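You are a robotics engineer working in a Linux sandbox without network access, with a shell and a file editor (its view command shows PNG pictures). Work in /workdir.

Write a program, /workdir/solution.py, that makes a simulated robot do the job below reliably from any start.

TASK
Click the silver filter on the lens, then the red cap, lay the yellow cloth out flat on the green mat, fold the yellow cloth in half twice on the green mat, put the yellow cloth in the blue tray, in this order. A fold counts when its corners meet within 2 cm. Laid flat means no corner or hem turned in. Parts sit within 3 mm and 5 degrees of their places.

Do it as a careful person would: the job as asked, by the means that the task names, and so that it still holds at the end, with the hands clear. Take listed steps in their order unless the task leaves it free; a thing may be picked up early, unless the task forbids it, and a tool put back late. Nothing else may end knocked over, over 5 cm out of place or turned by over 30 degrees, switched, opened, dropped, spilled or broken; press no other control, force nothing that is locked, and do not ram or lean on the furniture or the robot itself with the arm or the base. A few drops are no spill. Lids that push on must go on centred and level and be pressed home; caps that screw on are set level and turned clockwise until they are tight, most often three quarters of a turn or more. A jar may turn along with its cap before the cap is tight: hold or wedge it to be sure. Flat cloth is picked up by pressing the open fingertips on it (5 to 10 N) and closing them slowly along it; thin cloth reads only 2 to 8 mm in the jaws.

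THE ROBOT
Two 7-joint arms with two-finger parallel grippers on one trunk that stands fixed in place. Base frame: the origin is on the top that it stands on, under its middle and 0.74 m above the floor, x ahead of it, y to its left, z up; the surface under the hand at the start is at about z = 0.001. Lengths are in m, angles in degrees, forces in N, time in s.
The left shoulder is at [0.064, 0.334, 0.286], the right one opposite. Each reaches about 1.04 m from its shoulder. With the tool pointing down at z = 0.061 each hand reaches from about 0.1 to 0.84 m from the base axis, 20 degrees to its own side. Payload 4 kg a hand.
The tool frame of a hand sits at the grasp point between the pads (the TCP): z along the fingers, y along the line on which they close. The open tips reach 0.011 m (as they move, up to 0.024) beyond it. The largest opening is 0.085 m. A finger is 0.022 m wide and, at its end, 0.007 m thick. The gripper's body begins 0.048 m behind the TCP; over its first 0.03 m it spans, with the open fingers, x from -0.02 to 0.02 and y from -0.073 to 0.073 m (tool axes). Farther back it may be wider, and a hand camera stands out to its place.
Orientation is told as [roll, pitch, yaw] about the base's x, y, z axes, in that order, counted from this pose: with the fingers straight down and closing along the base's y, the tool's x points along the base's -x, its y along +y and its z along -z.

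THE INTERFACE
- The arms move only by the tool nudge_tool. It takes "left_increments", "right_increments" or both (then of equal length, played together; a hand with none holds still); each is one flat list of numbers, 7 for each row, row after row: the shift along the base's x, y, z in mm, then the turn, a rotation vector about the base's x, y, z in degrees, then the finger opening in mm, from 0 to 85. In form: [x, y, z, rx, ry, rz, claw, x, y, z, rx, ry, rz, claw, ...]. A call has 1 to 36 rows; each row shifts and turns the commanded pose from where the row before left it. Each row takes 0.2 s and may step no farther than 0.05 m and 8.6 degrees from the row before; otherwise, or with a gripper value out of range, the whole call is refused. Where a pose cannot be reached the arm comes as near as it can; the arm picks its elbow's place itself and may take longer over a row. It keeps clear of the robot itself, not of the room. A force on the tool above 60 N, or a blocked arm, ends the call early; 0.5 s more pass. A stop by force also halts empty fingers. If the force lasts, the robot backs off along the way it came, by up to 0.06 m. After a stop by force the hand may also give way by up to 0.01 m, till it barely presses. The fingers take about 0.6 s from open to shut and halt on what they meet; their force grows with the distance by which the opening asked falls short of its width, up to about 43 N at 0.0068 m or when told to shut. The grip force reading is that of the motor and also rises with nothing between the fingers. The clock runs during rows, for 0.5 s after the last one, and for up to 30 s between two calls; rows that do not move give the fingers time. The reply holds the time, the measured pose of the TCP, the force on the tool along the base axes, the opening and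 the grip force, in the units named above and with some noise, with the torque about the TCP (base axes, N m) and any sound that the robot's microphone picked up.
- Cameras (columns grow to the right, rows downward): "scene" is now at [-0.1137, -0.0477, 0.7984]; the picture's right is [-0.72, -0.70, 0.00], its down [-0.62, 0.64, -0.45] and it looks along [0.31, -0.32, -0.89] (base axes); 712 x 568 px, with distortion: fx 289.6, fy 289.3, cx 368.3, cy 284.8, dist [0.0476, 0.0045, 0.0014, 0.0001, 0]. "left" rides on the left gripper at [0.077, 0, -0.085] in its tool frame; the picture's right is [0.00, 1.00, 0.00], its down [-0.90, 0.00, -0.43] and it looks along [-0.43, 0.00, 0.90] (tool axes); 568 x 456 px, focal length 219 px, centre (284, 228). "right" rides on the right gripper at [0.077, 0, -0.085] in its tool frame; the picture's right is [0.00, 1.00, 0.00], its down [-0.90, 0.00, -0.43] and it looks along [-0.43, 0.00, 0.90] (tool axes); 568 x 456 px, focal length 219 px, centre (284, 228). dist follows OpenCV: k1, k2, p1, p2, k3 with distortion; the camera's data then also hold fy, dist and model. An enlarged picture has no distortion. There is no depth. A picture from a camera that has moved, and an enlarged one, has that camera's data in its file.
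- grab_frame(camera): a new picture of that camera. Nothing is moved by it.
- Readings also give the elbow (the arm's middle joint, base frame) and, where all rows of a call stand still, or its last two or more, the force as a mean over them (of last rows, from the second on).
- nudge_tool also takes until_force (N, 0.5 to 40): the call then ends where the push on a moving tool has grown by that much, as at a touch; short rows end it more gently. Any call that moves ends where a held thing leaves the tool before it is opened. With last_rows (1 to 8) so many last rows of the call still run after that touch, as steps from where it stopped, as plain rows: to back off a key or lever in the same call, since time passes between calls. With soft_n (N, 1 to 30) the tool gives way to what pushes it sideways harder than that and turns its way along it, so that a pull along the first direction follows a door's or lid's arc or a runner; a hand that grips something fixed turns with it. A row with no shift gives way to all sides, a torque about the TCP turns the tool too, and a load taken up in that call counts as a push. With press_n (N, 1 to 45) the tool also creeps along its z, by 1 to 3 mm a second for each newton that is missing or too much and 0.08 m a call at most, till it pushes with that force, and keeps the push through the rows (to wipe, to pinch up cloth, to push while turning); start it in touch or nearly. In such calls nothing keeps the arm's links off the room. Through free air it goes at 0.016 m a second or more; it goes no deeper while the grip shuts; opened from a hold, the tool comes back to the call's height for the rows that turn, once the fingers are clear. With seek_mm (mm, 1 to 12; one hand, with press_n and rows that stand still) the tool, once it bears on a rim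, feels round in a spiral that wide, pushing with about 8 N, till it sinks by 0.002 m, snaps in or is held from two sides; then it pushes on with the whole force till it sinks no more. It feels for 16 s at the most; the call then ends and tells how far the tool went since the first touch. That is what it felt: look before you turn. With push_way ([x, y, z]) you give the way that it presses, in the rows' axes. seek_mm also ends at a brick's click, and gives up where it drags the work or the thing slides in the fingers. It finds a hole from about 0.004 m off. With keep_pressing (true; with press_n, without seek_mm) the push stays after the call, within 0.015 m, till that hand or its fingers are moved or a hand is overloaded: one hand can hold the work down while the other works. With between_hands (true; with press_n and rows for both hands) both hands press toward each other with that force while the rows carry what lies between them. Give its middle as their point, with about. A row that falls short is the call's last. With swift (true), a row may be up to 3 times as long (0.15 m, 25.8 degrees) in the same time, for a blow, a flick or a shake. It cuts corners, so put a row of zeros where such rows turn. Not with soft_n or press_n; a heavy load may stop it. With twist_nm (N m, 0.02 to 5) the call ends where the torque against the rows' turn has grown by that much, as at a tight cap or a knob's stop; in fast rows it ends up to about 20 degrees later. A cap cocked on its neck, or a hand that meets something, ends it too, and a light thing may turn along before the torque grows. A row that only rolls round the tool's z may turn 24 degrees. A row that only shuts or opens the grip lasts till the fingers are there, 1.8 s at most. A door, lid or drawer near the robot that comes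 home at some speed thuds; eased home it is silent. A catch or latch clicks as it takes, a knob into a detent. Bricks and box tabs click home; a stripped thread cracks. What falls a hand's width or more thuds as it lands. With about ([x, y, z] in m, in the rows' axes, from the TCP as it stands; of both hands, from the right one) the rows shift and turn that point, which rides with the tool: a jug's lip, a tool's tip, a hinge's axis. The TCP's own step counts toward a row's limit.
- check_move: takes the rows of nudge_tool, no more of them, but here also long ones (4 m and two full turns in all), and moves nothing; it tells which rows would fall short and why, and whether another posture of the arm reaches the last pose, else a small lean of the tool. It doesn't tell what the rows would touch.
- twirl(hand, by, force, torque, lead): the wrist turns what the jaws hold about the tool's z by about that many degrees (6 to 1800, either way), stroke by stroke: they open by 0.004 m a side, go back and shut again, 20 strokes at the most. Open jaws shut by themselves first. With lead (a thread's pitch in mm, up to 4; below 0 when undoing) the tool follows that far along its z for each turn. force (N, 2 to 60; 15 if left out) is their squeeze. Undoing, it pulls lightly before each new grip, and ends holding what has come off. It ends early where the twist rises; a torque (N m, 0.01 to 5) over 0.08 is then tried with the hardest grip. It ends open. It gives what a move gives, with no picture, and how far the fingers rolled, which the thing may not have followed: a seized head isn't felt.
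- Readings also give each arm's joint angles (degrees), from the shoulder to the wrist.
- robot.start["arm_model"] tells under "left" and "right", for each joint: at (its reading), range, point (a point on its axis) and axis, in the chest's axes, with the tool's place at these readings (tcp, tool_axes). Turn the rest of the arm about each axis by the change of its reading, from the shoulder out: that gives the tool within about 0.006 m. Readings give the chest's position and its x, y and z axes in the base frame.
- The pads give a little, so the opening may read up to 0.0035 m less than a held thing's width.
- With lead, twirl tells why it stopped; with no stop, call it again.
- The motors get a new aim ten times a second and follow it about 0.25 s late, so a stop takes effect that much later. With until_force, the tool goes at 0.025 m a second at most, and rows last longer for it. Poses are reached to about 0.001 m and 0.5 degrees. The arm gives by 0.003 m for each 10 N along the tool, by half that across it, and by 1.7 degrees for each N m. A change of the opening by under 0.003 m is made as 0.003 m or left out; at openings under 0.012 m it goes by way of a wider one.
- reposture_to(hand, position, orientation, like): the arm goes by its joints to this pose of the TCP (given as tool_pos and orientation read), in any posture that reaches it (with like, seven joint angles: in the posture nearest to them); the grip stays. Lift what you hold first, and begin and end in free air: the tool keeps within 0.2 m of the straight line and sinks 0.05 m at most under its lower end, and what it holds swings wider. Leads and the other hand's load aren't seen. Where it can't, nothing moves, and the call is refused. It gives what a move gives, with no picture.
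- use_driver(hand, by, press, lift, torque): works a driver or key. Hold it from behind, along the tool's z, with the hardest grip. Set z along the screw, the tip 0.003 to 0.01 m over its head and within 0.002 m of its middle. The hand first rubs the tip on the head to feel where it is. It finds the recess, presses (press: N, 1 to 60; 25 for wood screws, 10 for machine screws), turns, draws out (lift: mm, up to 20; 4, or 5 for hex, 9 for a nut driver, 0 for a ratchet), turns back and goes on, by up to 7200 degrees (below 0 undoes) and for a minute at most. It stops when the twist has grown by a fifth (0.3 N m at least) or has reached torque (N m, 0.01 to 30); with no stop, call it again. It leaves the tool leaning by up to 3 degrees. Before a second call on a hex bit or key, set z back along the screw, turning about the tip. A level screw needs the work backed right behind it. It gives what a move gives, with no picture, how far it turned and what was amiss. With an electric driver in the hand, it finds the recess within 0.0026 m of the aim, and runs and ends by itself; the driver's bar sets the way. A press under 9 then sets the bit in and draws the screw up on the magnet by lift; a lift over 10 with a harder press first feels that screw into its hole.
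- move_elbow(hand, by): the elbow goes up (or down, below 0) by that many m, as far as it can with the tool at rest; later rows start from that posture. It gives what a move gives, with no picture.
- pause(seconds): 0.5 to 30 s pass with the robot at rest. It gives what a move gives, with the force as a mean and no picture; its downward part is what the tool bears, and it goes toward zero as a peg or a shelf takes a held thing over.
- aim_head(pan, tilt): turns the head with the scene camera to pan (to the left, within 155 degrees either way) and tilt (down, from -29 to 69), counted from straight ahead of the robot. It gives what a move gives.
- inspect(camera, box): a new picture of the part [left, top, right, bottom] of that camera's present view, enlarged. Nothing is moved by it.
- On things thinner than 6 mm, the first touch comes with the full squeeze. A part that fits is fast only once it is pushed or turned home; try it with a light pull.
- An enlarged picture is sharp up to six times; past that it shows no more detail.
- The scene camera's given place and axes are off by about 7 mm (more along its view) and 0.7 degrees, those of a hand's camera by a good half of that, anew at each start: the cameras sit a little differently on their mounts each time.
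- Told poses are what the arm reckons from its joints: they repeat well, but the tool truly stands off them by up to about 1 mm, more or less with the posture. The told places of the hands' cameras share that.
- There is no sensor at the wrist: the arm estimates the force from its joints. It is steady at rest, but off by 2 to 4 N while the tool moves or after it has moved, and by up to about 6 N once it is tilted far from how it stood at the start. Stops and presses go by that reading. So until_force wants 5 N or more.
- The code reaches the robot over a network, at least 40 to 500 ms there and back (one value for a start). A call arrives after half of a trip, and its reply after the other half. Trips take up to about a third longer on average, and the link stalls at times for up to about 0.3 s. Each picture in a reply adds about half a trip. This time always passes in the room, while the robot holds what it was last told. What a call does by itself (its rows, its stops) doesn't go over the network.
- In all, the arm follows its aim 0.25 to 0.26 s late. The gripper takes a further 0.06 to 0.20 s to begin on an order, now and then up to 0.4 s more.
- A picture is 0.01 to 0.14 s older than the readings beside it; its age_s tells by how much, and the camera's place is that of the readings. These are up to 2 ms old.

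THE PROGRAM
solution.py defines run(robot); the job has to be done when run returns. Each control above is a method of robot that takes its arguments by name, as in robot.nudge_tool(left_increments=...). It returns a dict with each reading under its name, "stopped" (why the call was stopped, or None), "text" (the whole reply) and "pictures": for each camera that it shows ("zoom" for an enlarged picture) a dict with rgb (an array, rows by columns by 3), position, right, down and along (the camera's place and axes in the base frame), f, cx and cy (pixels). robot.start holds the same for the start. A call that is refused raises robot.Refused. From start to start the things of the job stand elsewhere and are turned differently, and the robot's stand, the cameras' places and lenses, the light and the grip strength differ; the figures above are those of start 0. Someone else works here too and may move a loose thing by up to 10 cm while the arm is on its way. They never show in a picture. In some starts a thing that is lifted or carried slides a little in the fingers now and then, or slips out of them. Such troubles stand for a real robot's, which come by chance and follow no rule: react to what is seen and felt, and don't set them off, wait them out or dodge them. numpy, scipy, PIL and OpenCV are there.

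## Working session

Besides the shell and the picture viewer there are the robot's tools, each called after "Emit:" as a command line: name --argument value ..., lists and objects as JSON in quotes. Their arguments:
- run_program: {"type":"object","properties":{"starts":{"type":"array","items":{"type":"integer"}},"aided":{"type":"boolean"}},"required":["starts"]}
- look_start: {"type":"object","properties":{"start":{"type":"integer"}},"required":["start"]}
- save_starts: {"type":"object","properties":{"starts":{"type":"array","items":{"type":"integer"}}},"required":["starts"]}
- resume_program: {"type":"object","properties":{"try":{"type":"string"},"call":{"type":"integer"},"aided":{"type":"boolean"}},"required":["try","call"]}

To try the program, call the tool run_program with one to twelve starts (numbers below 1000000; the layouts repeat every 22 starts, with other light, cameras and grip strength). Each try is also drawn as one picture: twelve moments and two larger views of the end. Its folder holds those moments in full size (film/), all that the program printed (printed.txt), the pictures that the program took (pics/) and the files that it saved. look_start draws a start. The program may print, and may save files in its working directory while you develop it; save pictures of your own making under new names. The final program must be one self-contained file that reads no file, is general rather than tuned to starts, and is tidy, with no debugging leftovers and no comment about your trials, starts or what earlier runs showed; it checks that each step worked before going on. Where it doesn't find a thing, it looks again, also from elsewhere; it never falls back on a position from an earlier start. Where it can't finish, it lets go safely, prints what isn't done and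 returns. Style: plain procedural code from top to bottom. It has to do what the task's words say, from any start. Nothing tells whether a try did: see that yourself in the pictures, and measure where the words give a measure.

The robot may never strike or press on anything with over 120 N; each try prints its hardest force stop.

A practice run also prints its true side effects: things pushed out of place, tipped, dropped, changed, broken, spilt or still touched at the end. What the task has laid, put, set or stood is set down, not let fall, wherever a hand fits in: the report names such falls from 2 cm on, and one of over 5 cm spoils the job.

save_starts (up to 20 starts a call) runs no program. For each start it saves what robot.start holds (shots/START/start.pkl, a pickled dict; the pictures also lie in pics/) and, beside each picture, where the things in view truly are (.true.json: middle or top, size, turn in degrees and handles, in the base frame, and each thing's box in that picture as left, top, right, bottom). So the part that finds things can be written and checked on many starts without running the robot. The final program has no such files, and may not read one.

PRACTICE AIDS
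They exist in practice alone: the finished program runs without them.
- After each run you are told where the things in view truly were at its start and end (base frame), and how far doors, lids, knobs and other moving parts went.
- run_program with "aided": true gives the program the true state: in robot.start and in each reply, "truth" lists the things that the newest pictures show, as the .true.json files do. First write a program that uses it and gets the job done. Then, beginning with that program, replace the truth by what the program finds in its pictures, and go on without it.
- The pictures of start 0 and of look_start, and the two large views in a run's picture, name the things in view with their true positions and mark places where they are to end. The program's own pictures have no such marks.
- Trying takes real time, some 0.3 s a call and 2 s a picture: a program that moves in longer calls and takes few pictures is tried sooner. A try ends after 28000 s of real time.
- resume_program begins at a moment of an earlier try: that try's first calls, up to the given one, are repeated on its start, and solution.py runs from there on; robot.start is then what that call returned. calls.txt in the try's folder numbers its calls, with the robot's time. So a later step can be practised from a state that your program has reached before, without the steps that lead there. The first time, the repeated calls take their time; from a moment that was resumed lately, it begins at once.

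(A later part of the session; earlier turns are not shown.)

View /workdir/my/m.png

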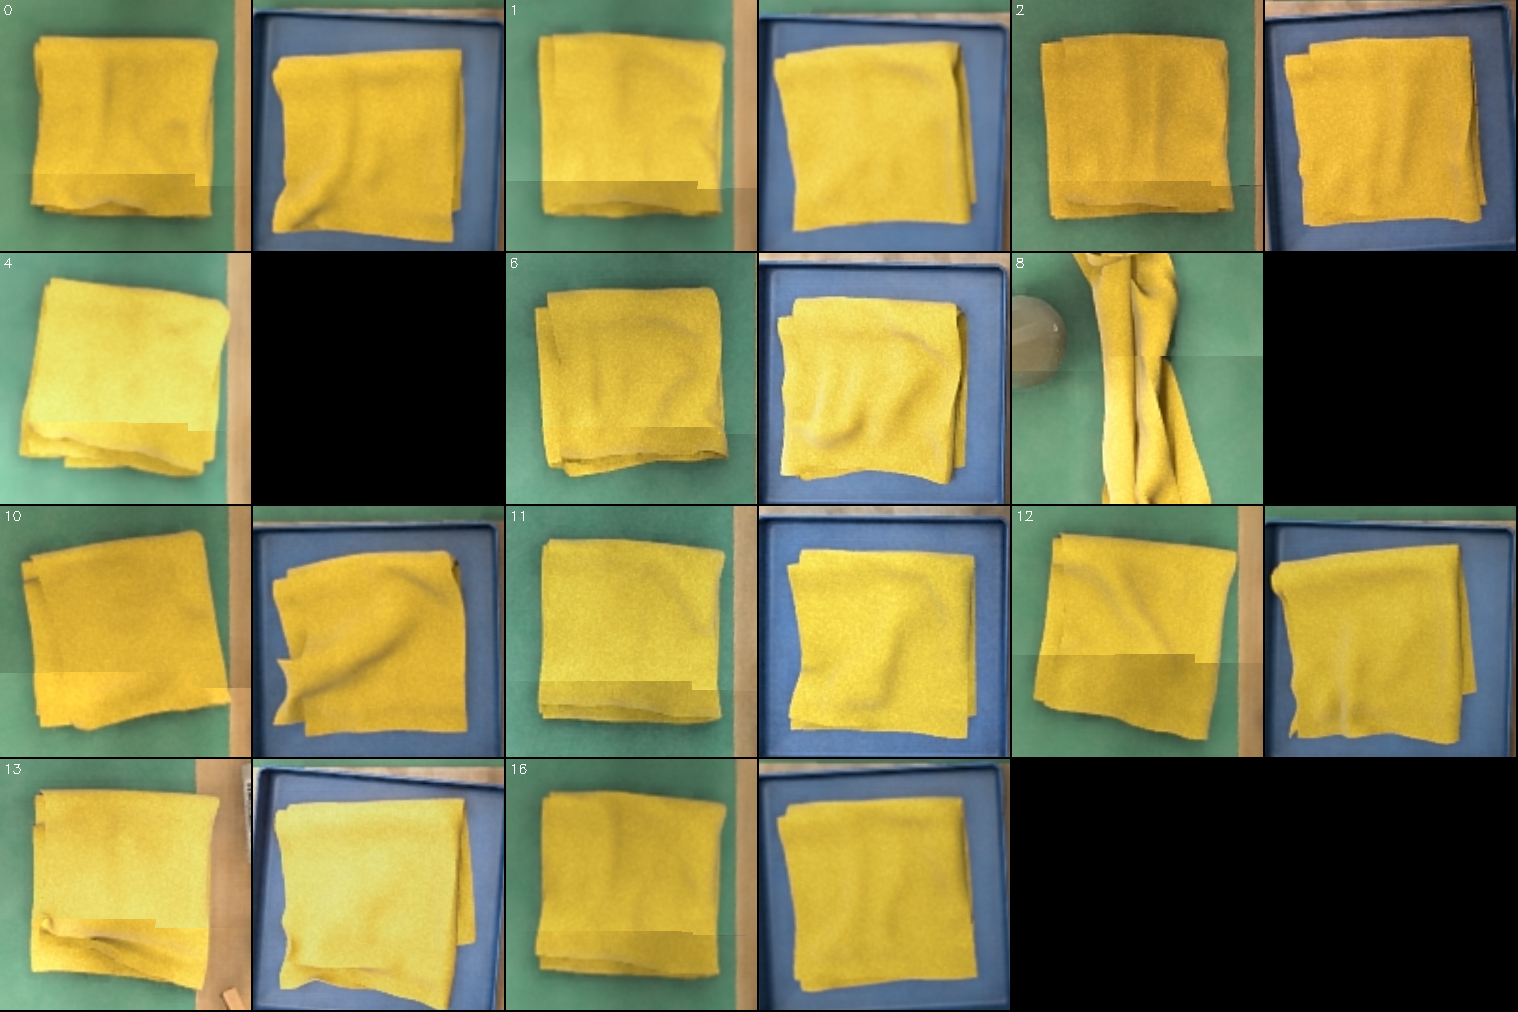

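```bash
cd /workdir; wc -l src/*.py dev/src_v3/*.py; cat src/a_motion.py
```

```text
   182 src/a_motion.py
   182 src/b_camera.py
   328 src/c_parts.py
   174 src/d_cloth_vision.py
   416 src/e_cloth.py
    67 src/f_main.py
   182 dev/src_v3/a_motion.py
   182 dev/src_v3/b_camera.py
   328 dev/src_v3/c_parts.py
   161 dev/src_v3/d_cloth_vision.py
   372 dev/src_v3/e_cloth.py
    65 dev/src_v3/f_main.py
  2639 total
"""Click the filter and the cap on the lens, lay the cloth flat, fold it twice and put it in the tray.

A hand's pose is [x, y, z, yaw, lean x, lean y]: the place of the shut fingertips, the turn about the
vertical (0: closing along y) and the way that the fingers lean from straight down, in degrees.
"""
from itertools import permutations, product

import cv2
import numpy as np
from scipy.optimize import least_squares
from scipy.spatial import cKDTree
from scipy.spatial.transform import Rotation

HANDS = ('right', 'left')
FOOT = {'right': np.array([0.06, -0.33]), 'left': np.array([0.06, 0.33])}
SHOULDER_Z, UPPER_ARM, FOREARM, WRIST_TO_TIP, TCP_TO_TIP = 0.286, 0.421, 0.314, 0.334, 0.024
DOWN = np.diag([-1.0, 1.0, -1.0])
UP = np.array([0.0, 0.0, 1.0])

robot = None
readings = {}
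opening = {}


class Trouble(Exception):
    """A step went wrong."""


# ---------------------------------------------------------------- geometry

def unit(degrees):
    return np.array([np.cos(np.radians(degrees)), np.sin(np.radians(degrees))])


def heading(v):
    return float(np.degrees(np.arctan2(v[1], v[0])))


def length(v):
    return float(np.linalg.norm(v))


def direction(v):
    return np.asarray(v, float) / max(length(v), 1e-9)


def wrapped(degrees):
    return (degrees + 180) % 360 - 180


def other(hand):
    return HANDS[1 - HANDS.index(hand)]


def tool_axes(pose):
    lean, spin = (cv2.Rodrigues(np.radians(turn))[0] for turn in ([pose[5], -pose[4], 0.0], [0.0, 0.0, pose[3]]))
    return lean @ spin @ DOWN


def shifted(pose, xy=(0, 0), z=0.0):
    return pose + [xy[0], xy[1], z, 0, 0, 0]


def at_height(pose, z):
    return shifted(pose, z=z - pose[2])


def tip_shortfall(width):
    """How much higher the fingertips stand at this opening (mm) than when shut, in m."""
    return 0.057 * (0.9947 - np.sqrt(1 - ((width / 2 - 5.86) / 57) ** 2))


# ---------------------------------------------------------------- the arms

def arm_points(hand, pose):
    """Shoulder, elbow and wrist for this pose with the elbow up, and by how much it overtaxes the joints."""
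    fingers = tool_axes(pose)[:, 2]
    shoulder = np.array([*FOOT[hand], SHOULDER_Z])
    wrist = pose[:3] - WRIST_TO_TIP * fingers
    span = length(wrist - shoulder)
    along = (wrist - shoulder) / span
    reach = np.clip((UPPER_ARM ** 2 - FOREARM ** 2 + span ** 2) / (2 * span), 0, UPPER_ARM)
    elbow = shoulder + reach * along + np.sqrt(UPPER_ARM ** 2 - reach ** 2) * direction(UP - along[2] * along)
    bend = np.degrees(np.arccos(np.clip(direction(wrist - elbow) @ fingers, -1, 1)))
    spin = pose[3] - heading(along)
    excess = np.maximum([(0.254 - span) / 0.004, (span - 0.71) / 0.002, (bend - 108) / 2,
                         (0.17 - length((wrist - shoulder)[:2])) / 0.005, (abs(spin - 180) - 170) / 1.5], 0)
    return shoulder, elbow, wrist, excess


def azimuth(hand, pose):
    return heading(pose[:2] - WRIST_TO_TIP * tool_axes(pose)[:2, 2] - FOOT[hand])


def wound(hand, pose):
    """The same pose with its yaw counted within the travel of the last joint."""
    pose = np.array(pose, float)
    pose[3] -= 360 * np.floor((pose[3] - azimuth(hand, pose)) / 360)
    return pose


def where(hand):
    axes = Rotation.from_euler('xyz', readings[hand + '_orientation'], degrees=True).as_matrix() @ DOWN
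    fingers = axes[:, 2]
    lean = direction(fingers[:2]) * np.degrees(np.arccos(np.clip(-fingers[2], -1, 1)))
    pose = np.array([*(np.array(readings[hand + '_tool_pos']) + TCP_TO_TIP * fingers), 0, *lean])
    spin = tool_axes(pose).T @ axes
    last_joint = readings[hand + '_joint angles'][6] * (1 if hand == 'right' else -1)
    about = azimuth(hand, pose) + 180 + last_joint
    pose[3] = about + wrapped(heading([spin[1, 1], spin[0, 1]]) - about)
    return pose


def note(reply):
    readings.update(reply)
    return reply


def rows_through(ways, step, turn=8.0):
    """Rows that take the hands in step through their lists of poses; a seventh number sets the opening."""
    last = {hand: where(hand) for hand in ways}
    grip = dict(opening)
    rows = {hand: [] for hand in ways}
    for goals in zip(*ways.values()):
        count = 1
        for hand, goal in zip(ways, goals):
            change = goal[:6] - last[hand]
            swing = np.hypot(change[3], 1.2 * length(change[4:]))
            count = max(count, np.ceil(length(change[:3]) / step), np.ceil(swing / turn))
        for hand, goal in zip(ways, goals):
            grip[hand] = goal[6] if len(goal) > 6 else grip[hand]
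            poses = np.linspace(last[hand], goal[:6], int(count) + 1)
            for a, b in zip(poses, poses[1:]):
                before, after = tool_axes(a), tool_axes(b)
                shift = b[:3] - a[:3] - TCP_TO_TIP * (after - before)[:, 2]
                spin = Rotation.from_matrix(after @ before.T).as_rotvec(degrees=True)
                rows[hand].append([*(1000 * shift), *spin, grip[hand]])
            last[hand] = goal[:6]
    return rows


def increments(rows, first=0):
    return {hand + '_increments': [float(v) for row in rows[hand][first:first + 36] for v in row] for hand in rows}


def play(rows, **options):
    """Runs the rows; tells whether they all ran."""
    for first in range(0, len(next(iter(rows.values()))), 36):
        reply = note(robot.nudge_tool(**increments(rows, first), **options))
        for hand in rows:
            opening[hand] = rows[hand][first:first + 36][-1][6]
        if reply['stopped'] or 'out of reach' in reply['text']:
            return False
    return True


def move(ways, step=0.04, **options):
    return play(rows_through(ways, step), **options)


def gripping(pose, width):
    return np.append(pose[:6], width)


def elbow_up_joints(hand, pose):
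    shoulder, elbow, wrist, _ = arm_points(hand, pose)
    turn = azimuth(hand, pose)
    upper, fore, fingers = (np.degrees(np.arctan2(v[:2] @ unit(turn), v[2])) % 360
                            for v in (elbow - shoulder, wrist - elbow, tool_axes(pose)[:, 2]))
    sign = 1 if hand == 'right' else -1
    spin = np.clip(pose[3] - turn - 180, -172, 172)
    return [float(v) for v in (sign * turn, wrapped(upper), 0, wrapped(fore - upper), 0, fingers - fore, sign * spin)]


def swing(hand, pose):
    """Through free air to the pose, with the elbow up."""
    axes = tool_axes(pose)
    note(robot.reposture_to(hand=hand, position=[float(v) for v in pose[:3] - TCP_TO_TIP * axes[:, 2]],
                            orientation=[float(v) for v in Rotation.from_matrix(axes @ DOWN).as_euler('xyz', True)],
                            like=elbow_up_joints(hand, pose)))
    if length(readings[hand + '_elbow'] - arm_points(hand, pose)[1]) > 0.08:
        note(robot.move_elbow(hand=hand, by=0.3))
```

```bash
cd /workdir; cat src/e_cloth.py
```

```text
# ---------------------------------------------------------------- holding the cloth

LAYER = 0.85      # the cloth's thickness under the fingertips, in mm
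NO_WAY = np.zeros(2)


def surroundings():
    """What the hands must not meet while they work on the mat and over the tray."""
    points = bench['clutter']
    points = points[(outside(bench['mat'], points[:, :2]) > 0.02) & (outside(bench['tray'], points[:, :2]) > 0.02)]
    stack = column([*bench['lens'], 0], [*bench['lens'], STACK_TOP['cap']], 0.025)
    behind_tray = bench['tray'][1] + np.sign(bench['tray'][1] - bench['mat'][1]) * (bench['tray'][4] / 2 + 0.03)
    wall = np.mgrid[-0.2:0.6:0.015, 0:1, 0:0.6:0.015].reshape(3, -1).T + [0, behind_tray, 0]
    return cKDTree(np.vstack([robot_surfaces(), points, stack, wall]))


def plan_pinches(spots, later=()):
    """A cost and poses for pinching at each hand's spot: a place, the way that the jaws close, and its slack in degrees.

    `later` lists goals, as for `guide`, whose yaws count from these poses."""
    obstacles = surroundings()
    options = {}
    for hand, (place, inward, slack) in spots.items():
        found = []
        for off in np.arange(-slack, slack + 1, 10):
            for yaw in (heading(inward) + off + 90, heading(inward) + off - 90):
                poses = [wound(hand, [*place, 0.002, yaw, *(lean * unit(yaw))]) for lean in range(-36, 37, 3)]
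                costs = [crowding(hand, [pose, at_height(pose, 0.1)], obstacles) + (length(pose[4:]) / 20) ** 2 for pose in poses]
                best = np.argmin(costs)
                extra = (off / 30) ** 2 + ((poses[best][3] - azimuth(hand, poses[best]) - 180) / 180) ** 8
                for goal in later:
                    wanted = {hand: np.array([*goal[hand][:3], poses[best][3] + goal[hand][3], 0, 0])}
                    there = eased(wanted, wanted, obstacles)[hand]
                    extra += crowding(hand, [there], obstacles) + (length(there - wanted[hand]) / 30) ** 2
                found += [(costs[i] + extra, poses[i]) for i in range(best % 2, len(poses), 2)]
        options[hand] = sorted(found, key=lambda option: option[0])[:20]
    choices = [dict(zip(spots, choice)) for choice in product(*options.values())]
    plans = [{hand: pose for hand, (_, pose) in choice.items()} for choice in choices]
    costs = [sum(cost for cost, _ in choice.values()) + 3 * np.sum(strains(plan, obstacles) ** 2) for choice, plan in zip(choices, plans)]
    return min(costs), plans[np.argmin(costs)]


def bite(layers):
    """How far inside a hem the inner finger stands, in mm."""
    return 24 + 8 * layers


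def hem_spot(outline, place, across, layers=1):
    """The spot for taking all layers of the hem at this place; `across` leads into the cloth."""
    offsets = outline - place
    under_fingers = (np.abs(offsets @ unit(heading(across) + 90)) < 0.012) & (np.abs(offsets @ across) < 0.04)
    return place + (min(offsets[under_fingers] @ across, default=0) + bite(layers) / 1000) * across, across, 0


def jaw_way(pose, inward, width, layers=0):
    """Poses that shut the jaws step by step on the pose, the inner finger standing still on the cloth.

    The hand tilts so that the outer finger scrapes along the mat, under the lowest layer."""
    widths = [*np.linspace(width, 12, int(np.ceil((width - 12) / 7)) + 1), 0]
    tilts = np.degrees(np.arcsin(layers * LAYER / (np.maximum(widths, 12) + 7)))
    return [gripping(pose + [*(-inward * width / 2000), -tip_shortfall(width), 0, *(tilt * inward)], width)
            for width, tilt in zip(widths, tilts)]


def holds_cloth(hand, least=0.001):
    return opening[hand] == 0 and least < readings[hand + '_gripper_width'] < 0.025


def apart(poses):
    """The poses, drawn away from each other if the hands would be close."""
    if len(poses) < 2:
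        return poses
    between = (poses['left'] - poses['right'])[:2]
    extra = max(0.3 - length(between), 0) / 2 * direction(between)
    return {'right': shifted(poses['right'], -extra), 'left': shifted(poses['left'], extra)}


def hover(poses):
    """Brings the hands over their poses, and makes sure that the cloth still lies as it did."""
    for hand in HANDS:
        if hand not in poses or hand == 'left' and len(poses) == 2:
            park(hand)
    high = apart({hand: backed_off(pose, 0.17) for hand, pose in poses.items()})
    for hand, pose in eased(high, high, surroundings()).items():
        rise(hand)
        swing(hand, pose)
    move({hand: [gripping(backed_off(pose, 0.07), 48)] for hand, pose in poses.items()})
    if cloth_has_moved():
        raise Trouble('the cloth has been moved')


def pinch(poses, inwards, width, layers=1):
    """Presses the open fingertips on the cloth and closes them along it; a hand that misses tries again, harder."""
    hover(poses)
    hands = list(poses)
    for attempt in range(3):
        ways = {hand: jaw_way(shifted(poses[hand], z=0.002 + 0.001 * layers), inwards[hand], width, layers) for hand in hands}
        move({hand: [way[0] + [0, 0, z, 0, 0, 0, 0] for z in (0.03, 0.012, 0.006, 0)] for hand, way in ways.items()})
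        move({hand: way[:1] * 3 + way + way[-1:] for hand, way in ways.items()},
             press_n=8 + layers + 2 * attempt, push_way=[0, 0, -1])
        hands = [hand for hand in hands if not holds_cloth(hand, 0.0018)]
        if not hands:
            return
        let_go({hand: inwards[hand] for hand in hands}, width, 0.02, press_n=4, push_way=[0, 0, -1])
    raise Trouble('the fingers did not catch the cloth')


def let_go(inwards, width=46, lift=0.08, **options):
    ways = {hand: jaw_way(where(hand), inward, width)[::-1] for hand, inward in inwards.items()}
    move({hand: way[:1] * 3 + way + way[-1:] for hand, way in ways.items()}, **options)
    guide([{hand: shifted(where(hand), z=lift)[:4] for hand in inwards}], 0.04)


def guide(goals, step=0.016, **options):
    """Takes the hands through the goals: for each hand its fingertips' place, its yaw and, if given, its opening."""
    obstacles = surroundings()
    poses = {hand: where(hand) for hand in goals[0]}
    last, ways = dict(poses), {hand: [] for hand in poses}
    for goal in goals:
        ends = {hand: np.array([*goal[hand][:4], 0, 0], float) for hand in goal}
        count = int(max(length((ends[hand] - last[hand])[:3]) for hand in goal) / 0.06) + 1
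        for part in np.arange(1, count + 1) / count:
            wanted = {hand: (last[hand] + part * (ends[hand] - last[hand])) * [1, 1, 1, 1, 0, 0] for hand in goal}
            poses = eased(wanted, poses, obstacles)
            for hand in ways:
                ways[hand].append(np.append(poses[hand], goal[hand][4:]))
        last = ends
    return move(ways, step, **options)


def carry(goals, step=0.016, **options):
    if not (guide(goals, step, **options) or options) or not all(holds_cloth(hand) for hand in goals[0]):
        raise Trouble('the cloth has slipped from the fingers')


def abreast(middle, z, half, yaws, *width):
    """A goal for both hands, the left one `half` from the middle and the right one opposite."""
    return {hand: [*(middle + sign * half), z, yaws[hand], *width] for hand, sign in zip(HANDS, (-1, 1))}


def held_line():
    """The middle between the hands, the way from there to the left one, and their yaws."""
    right, left = (where(hand) for hand in HANDS)
    return (right[:2] + left[:2]) / 2, (left[:2] - right[:2]) / 2, {'right': right[3], 'left': left[3]}


def clear_hands():
    """Both hands rise, and the left one draws back toward its side."""
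    poses = {hand: at_height(where(hand), max(where(hand)[2], 0.18)) for hand in HANDS}
    aside = {'right': poses['right'], 'left': shifted(poses['left'], (0, np.clip(0.1 - poses['left'][1], 0, 0.15)))}
    guide([{hand: pose[:4] for hand, pose in goal.items()} for goal in (poses, aside)], 0.04)


def put_cloth_down():
    """After a mishap: the hands set down what they still hold, from high up on a slant, so that it does not heap."""
    holding = [hand for hand in HANDS if holds_cloth(hand)]
    if holding and where(holding[0])[2] > 0.09:
        middle, half, yaws = held_line()
        across = unit(heading(half) + 90)
        to_centre = np.array([bench['far'] - SIDE / 2, bench['lane']]) - middle
        guide([abreast(middle + (across @ to_centre + np.copysign(0.12, across @ to_centre)) * across, 0.04, half, yaws)])
    if holding:
        move({hand: [at_height(where(hand), 0.015)] for hand in holding}, 0.02, until_force=10)
    move({hand: [gripping(where(hand), max(opening[hand], 40))] for hand in HANDS})
    clear_hands()


# ---------------------------------------------------------------- laying the cloth flat

NEAREST = 0.074      # how near to the camera mast the cloth can hang


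def choose_workplace():
    """Where the cloth is to lie: its far hem, and its middle along y, straight ahead of what stands on the mat."""
    mat = bench['mat']
    lane = min((0.0, FOOT['right'][1], FOOT['left'][1]), key=lambda y: abs(y - mat[1]))
    edge = mat[0] + mat[3] / 2
    room = (mat[4] - SIDE) / 2 - 0.03
    away = np.sign(mat[1] - bench['lens'][1])
    lane = away * max(away * lane, away * bench['lens'][1] + SIDE / 2 + 0.08)
    bench.update(lane=np.clip(lane, mat[1] - room, mat[1] + room), far=np.clip(NEAREST + SIDE, edge - 0.02, edge - 0.005))


def tip_pairs(outline, spent):
    """Pairs of tips for the right and the left hand, those first that look most like the ends of one hem.

    With each comes whether it is the clean far hem of a cloth that lies well open. Pairs near `spent` places rank lower."""
    pairs = []
    for right, left in permutations(tips_of(outline), 2):
        across = left[0] - right[0]
        turn, span = wrapped(90 - heading(across)), length(across)
        if span > 0.16 and abs(turn) < 100:
            far = area_of(outline) > 0.55 and abs(turn) < 45 and unit(-turn) @ (right[0] - outline.mean(axis=0)) > 0.06
            ready = far and 0.315 < span < 0.365 and all(
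                tip[3] and abs(wrapped(heading(tip[1]) + turn - way)) < 22 for tip, way in ((right, 135), (left, 225)))
            cost = (((span - 0.34) / (0.03 if span > 0.34 else 0.05)) ** 2 + (turn / 70) ** 2 - 4 * far - 3 * ready
                    + sum((max(tip[2] - 90, 0) / 17) ** 2 - 3 * tip[3] for tip in (right, left))
                    + 4 * sum(np.linalg.norm(places - [right[0], left[0]], axis=1).max() < 0.09 for places in spent))
            pairs.append((cost, {'right': right, 'left': left}, ready))
    return [pair[1:] for pair in sorted(pairs, key=lambda pair: pair[0])]


def grip_at(hand, outline, tip, toward):
    """How the hand takes the cloth at a tip: a clean corner by the hem that leads `toward` the other hand, else from above.

    Gives the spot, the way that the cloth runs on from there, and how much of the hem the grip gives up."""
    place, inward, _, clean = tip
    along, across = sorted((unit(heading(inward) + bend) for bend in (45, -45)), key=lambda hem: -hem @ toward)
    grips = [(hem_spot(outline, place + 0.028 * along, across), along, 0.028)] if clean else []
    grips += [((place + depth * inward, inward, 40), toward, 0.7 * depth) for depth in (0.045, 0.07, 0.095)]
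    return next((grip for grip in grips if plan_pinches({hand: grip[0]})[0] < 4), grips[-1])


def hem_ways(spots):
    """The way into the cloth for each hand that takes a hem; a spot with slack is pinched from above."""
    return {hand: NO_WAY if slack else inward for hand, (_, inward, slack) in spots.items()}


def lay_along(track, outline, tips):
    """Takes the cloth at two tips, stretches it and carries it through the track's x and z; tells whether they were in reach."""
    across = direction(tips['left'][0] - tips['right'][0])
    spots, turns, taut = {}, {}, SIDE
    for hand, sign in zip(HANDS, (1, -1)):
        spots[hand], along, inset = grip_at(hand, outline, tips[hand], sign * across)
        turns[hand] = wrapped(90 - heading(sign * along))
        taut -= inset

    def goals(width, yaws):
        return [abreast(np.array([x, bench['lane']]), z, np.array([0, width / 2]), yaws) for x, z in track]

    cost, poses = plan_pinches(spots, goals(taut, turns)[1::len(track) - 2])
    if cost > 20:
        return False
    pinch(poses, hem_ways(spots), 44)
    middle, half, yaws = held_line()
    carry([abreast(middle, 0.08, half, yaws)])
    if length(half) < taut / 2:
        carry([abreast(middle, 0.08, direction(half) * taut / 2, yaws)], 0.003, until_force=7)
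    carry(goals(2 * length(held_line()[1]) - 0.004, {hand: yaws[hand] + turns[hand] for hand in HANDS}))
    return True


def open_further(outline, spent, laid_out):
    """Lifts the cloth by two tips till it hangs free and lays it down again; tells whether it was laid out for good.

    A cloth that is ready for it, and was not just laid out, is laid away from the robot. Else it is laid toward the robot,
    on a way that is shallow at first, so that the mat combs the two free corners out to the far side."""
    far, near = bench['far'], max(bench['far'] - SIDE, NEAREST)
    away = [(0.3, 0.3), (near, 0.36), (near, 0.335), (far - 0.045, 0.04), (far - 0.025, 0.012), (far - 0.025, 0.005)]
    toward = [(0.3, 0.2), (far + 0.015, 0.34), (far + 0.015, 0.29), (far - 0.075, 0.247), (far - 0.218, 0.17),
              (max(far - 0.315, 0.125), 0.015)]
    for tips, ready in tip_pairs(outline, spent[-4:])[:6]:
        spent.append(np.array([tips[hand][0] for hand in HANDS]))
        if ready and not laid_out and lay_along(away, outline, tips):
            spent.clear()
            let_go(dict.fromkeys(HANDS, unit(180)))
            return True
        if lay_along(toward, outline, tips):
            spent[-1] = np.array([where(hand)[:2] for hand in HANDS])
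            let_go(dict.fromkeys(HANDS, NO_WAY), 48, press_n=4, push_way=[0, 0, -1])
            return False
        spent.pop()
    return untwist(outline)


def untwist(outline):
    """One hand lifts the cloth by a tip till it hangs free, and draws it across the mat."""
    away = np.sign(bench['mat'][1] - bench['lens'][1])
    hand = min(HANDS, key=lambda hand: abs(bench['mat'][1] + 0.15 * away - FOOT[hand][1]))
    for tip in sorted(tips_of(outline), key=lambda tip: tip[2] - 40 * tip[3]):
        spots = {hand: grip_at(hand, outline, tip, tip[1])[0]}
        cost, poses = plan_pinches(spots)
        if cost < 10:
            pinch(poses, hem_ways(spots), 44)
            start = where(hand)
            track = [(0, 0.48), (-0.17, 0.48), (-0.17, 0.43), (-0.04, 0.35), (0.14, 0.21), (0.22, 0.015)]
            goals = [at_height(start, 0.1)[:4]]
            for aside, z in track:
                pose = placed(at_height(start, z), (bench['far'] - 0.17, bench['mat'][1] + away * aside))
                goals.append([*pose[:3], azimuth(hand, pose) + np.clip(start[3] - azimuth(hand, start), 60, 300)])
            carry([{hand: goal} for goal in goals], 0.02)
            let_go({hand: NO_WAY}, 48, press_n=4, push_way=[0, 0, -1])
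            return False
    raise Trouble("the cloth's corners are out of reach")


# ---------------------------------------------------------------- folding

def iron(corner, way, along):
    """Flattens the curled hem at a corner: one finger pins the cloth, the other strokes outward as the jaws open."""
    plans = [plan_pinches({hand: (corner - 0.02 * way, way, 0)}) for hand in HANDS]
    (hand, pose), = min(plans, key=lambda plan: plan[0])[1].items()
    pose = at_height(pose, MAT_Z + 4 * LAYER / 1000)
    park(other(hand))
    rise(hand, 0.1)
    swing(hand, backed_off(pose, 0.1))
    for inset in (0.042, 0.012):
        stroke = jaw_way(shifted(placed(pose, corner + inset * along - 0.065 * way), z=0.003), -way, 85, -8)[-2::-1]
        move({hand: [stroke[0] + [0, 0, z, 0, 0, 0, 0] for z in (0.04, 0.012, 0.004)]}, 0.03)
        move({hand: stroke[:1] * 3 + stroke + stroke[-1:]}, press_n=7, push_way=[0, 0, -1])
        pat = placed(pose, corner + inset * along - 0.016 * way)
        move({hand: [shifted(where(hand), z=0.03)] + [gripping(shifted(pat, z=z), 6) for z in (0.035, 0.035, 0.035, 0.012, 0, 0, 0.035)]}, 0.012)


def fold_once(outline):
    """Lifts the cloth by the middles of its side hems, so that its halves hang together, and lays it away from the robot."""
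    corners = quadrangle(outline)
    middles = corners[[0, 3]] / 2 + corners[[1, 2]] / 2
    across = direction(middles[1] - middles[0])
    ahead = unit(heading(across) - 90)
    cost, poses = plan_pinches({hand: (middle + sign * 0.025 * across - 0.002 * ahead, ahead, 0)
                                for hand, middle, sign in zip(HANDS, middles, (1, -1))})
    if cost > 40:
        raise Trouble("the cloth's hems are out of reach")
    pinch(poses, dict.fromkeys(HANDS, NO_WAY), 40)
    middle, half, yaws = held_line()
    carry([abreast(middle, 0.04, half, yaws)])
    carry([abreast(middle, 0.04, half + 0.012 * across, yaws)], 0.003, until_force=5)
    half = direction(half) * (length(held_line()[1]) - 0.001)

    def track(steps):
        return [abreast(np.array([min(bench['far'], 0.44) - back, bench['lane']]), z, half, yaws, *width) for back, z, *width in steps]

    carry([abreast(middle, 0.2, half, yaws)] + track([(0.24, 0.2)]))
    carry(track([(0.24, 0.175), (0.13, 0.11), (0.025, 0.025), (0, 0.009)]))
    guide(track([(0, 0.009, 12), (0, 0.009, 30), (0, 0.052, 30)]), 0.009)
    clear_hands()


def fold_again(outline):
    """Takes both layers at the end away from the tray, and turns that end over onto the other."""
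    corners = quadrangle(outline)
    order = (3, 2, 0, 1) if bench['tray'][1] < bench['lane'] else (1, 0, 2, 3)
    held, ends = (dict(zip(HANDS, corners[list(pair)])) for pair in (order[:2], order[2:]))
    way = direction(sum(ends.values()) - sum(held.values()))
    along = {hand: direction(held[other(hand)] - held[hand]) for hand in HANDS}
    insets = {hand: 0.025 if held[hand][0] > corners[:, 0].mean() else 0.045 for hand in HANDS}
    spots = {hand: hem_spot(outline, held[hand] + insets[hand] * along[hand], way, 2) for hand in HANDS}
    cost, poses = plan_pinches(spots, [{hand: [*(spots[hand][0] + 0.15 * way), 0.012, 0] for hand in HANDS}])
    if cost > 40:
        raise Trouble("the cloth's corners are out of reach")
    pinch(poses, hem_ways(spots), bite(2) + 8, 2)

    def targets(expected, within):
        return {hand: see_corner(hand, expected[hand], way - along[hand], within) for hand in HANDS}

    def between(ends):
        return sum(ends[hand] + insets[hand] * along[hand] for hand in HANDS) / 2

    # Lifted straight up, the cloth draws its other end along, into easy reach.
    middle, half, yaws = held_line()
    carry([abreast(middle - 0.025 * way, 0.24, half, yaws)], 0.02)
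    ends = targets({hand: held[hand] + 0.18 * way for hand in HANDS}, 0.06)
    carry([abreast(between(ends) - 0.175 * way, 0.13, half, yaws)], 0.02)
    ends = targets(ends, 0.04)
    half = direction(ends['left'] - ends['right']) * length(half)
    way = direction(way - (way @ direction(half)) * direction(half))
    landing = between(ends) - 0.035 * way

    def stroke(steps):
        return [abreast(landing + ahead / 1000 * way, MAT_Z + 0.004 + z / 1000, half, yaws, *width) for ahead, z, *width in steps]

    carry(stroke([(-100, 107), (0, 7)]))
    # The rear finger tips the standing hem over.
    guide(stroke([(4, 7, 12), (14, 14, 24), (26, 28, 30), (30, 50, 30)]), 0.009)
    clear_hands()
    for hand, sign in zip(HANDS, (1, -1)):
        iron(ends[hand], way, sign * direction(half))


# ---------------------------------------------------------------- into the tray

def drag_track(start, pointing, tray, hand):
    """Goals that draw the folded cloth by a corner along a diagonal of the tray; the hand turns as the cloth does."""
    toward = np.sign(tray[1] - start[1])
    sideways = -1 if tray[0] + 0.18 < bench['far'] else 1
    diagonal = unit(heading([sideways, toward]) + tray[2])
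    end = tray[:2] + 0.098 * diagonal
    entry = end - (0.32 if sideways < 0 else 0.22) * diagonal
    corners = [start, (start + entry) / 2 * [0, 1] + [max(start[0], entry[0]), 0], entry, end]
    goals, turn, tail = [], 0.0, start - 0.155 * pointing
    for place in np.vstack([np.linspace(a, b, int(length(b - a) / 0.04) + 2)[1:] for a, b in zip(corners, corners[1:])]):
        turn += wrapped(heading(place - tail) - heading(pointing))
        pointing = direction(place - tail)
        tail = place - 0.155 * pointing
        goals.append({hand: [*place, min(0.055, 0.02 + length(place - start) / 5, 0.012 + length(place - end) * 0.6), turn]})
    return goals


def lies_in_tray():
    tray, pic = see_tray()
    outline = cloth_outline([pic], tray[:2], TRAY_RIM_Z)
    return outline is not None and outside(tray, outline).max() < 0.002


def into_tray(outline):
    """Squeezes the tip where the four corners meet and draws the cloth over the rim, so that its layers stay on each other."""
    tray = see_tray()[0]
    hand = 'right' if tray[1] < bench['lane'] else 'left'
    corners = quadrangle(outline)
    tip, *beside = corners[[0, 1, 3]] if hand == 'right' else corners[[3, 2, 0]]
    inward = direction(sum(direction(corner - tip) for corner in beside))
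    place = tip + 0.024 * inward
    goals = drag_track(place, -inward, tray, hand)
    cost, poses = plan_pinches({hand: (place, unit(heading(inward) + 90), 0)}, goals[2::4] + goals[-1:])
    if cost > 40:
        raise Trouble('the cloth or the tray is out of reach')
    pinch(poses, {hand: NO_WAY}, 85)
    yaw = where(hand)[3]
    carry([{hand: [*goal[hand][:3], yaw + goal[hand][3]]} for goal in goals], 0.02)
    # The fingers let go, and pat the tip's ridge flat.
    x, y, _, yaw = where(hand)[:4]
    steps = [(3, 0), (3, 12), (3, 30), (50, 30), (50, 6), (50, 6), (50, 6), (5, 6), (60, 6)]
    guide([{hand: [x, y, TRAY_FLOOR_Z + z / 1000, yaw, width]} for z, width in steps], 0.009)
```

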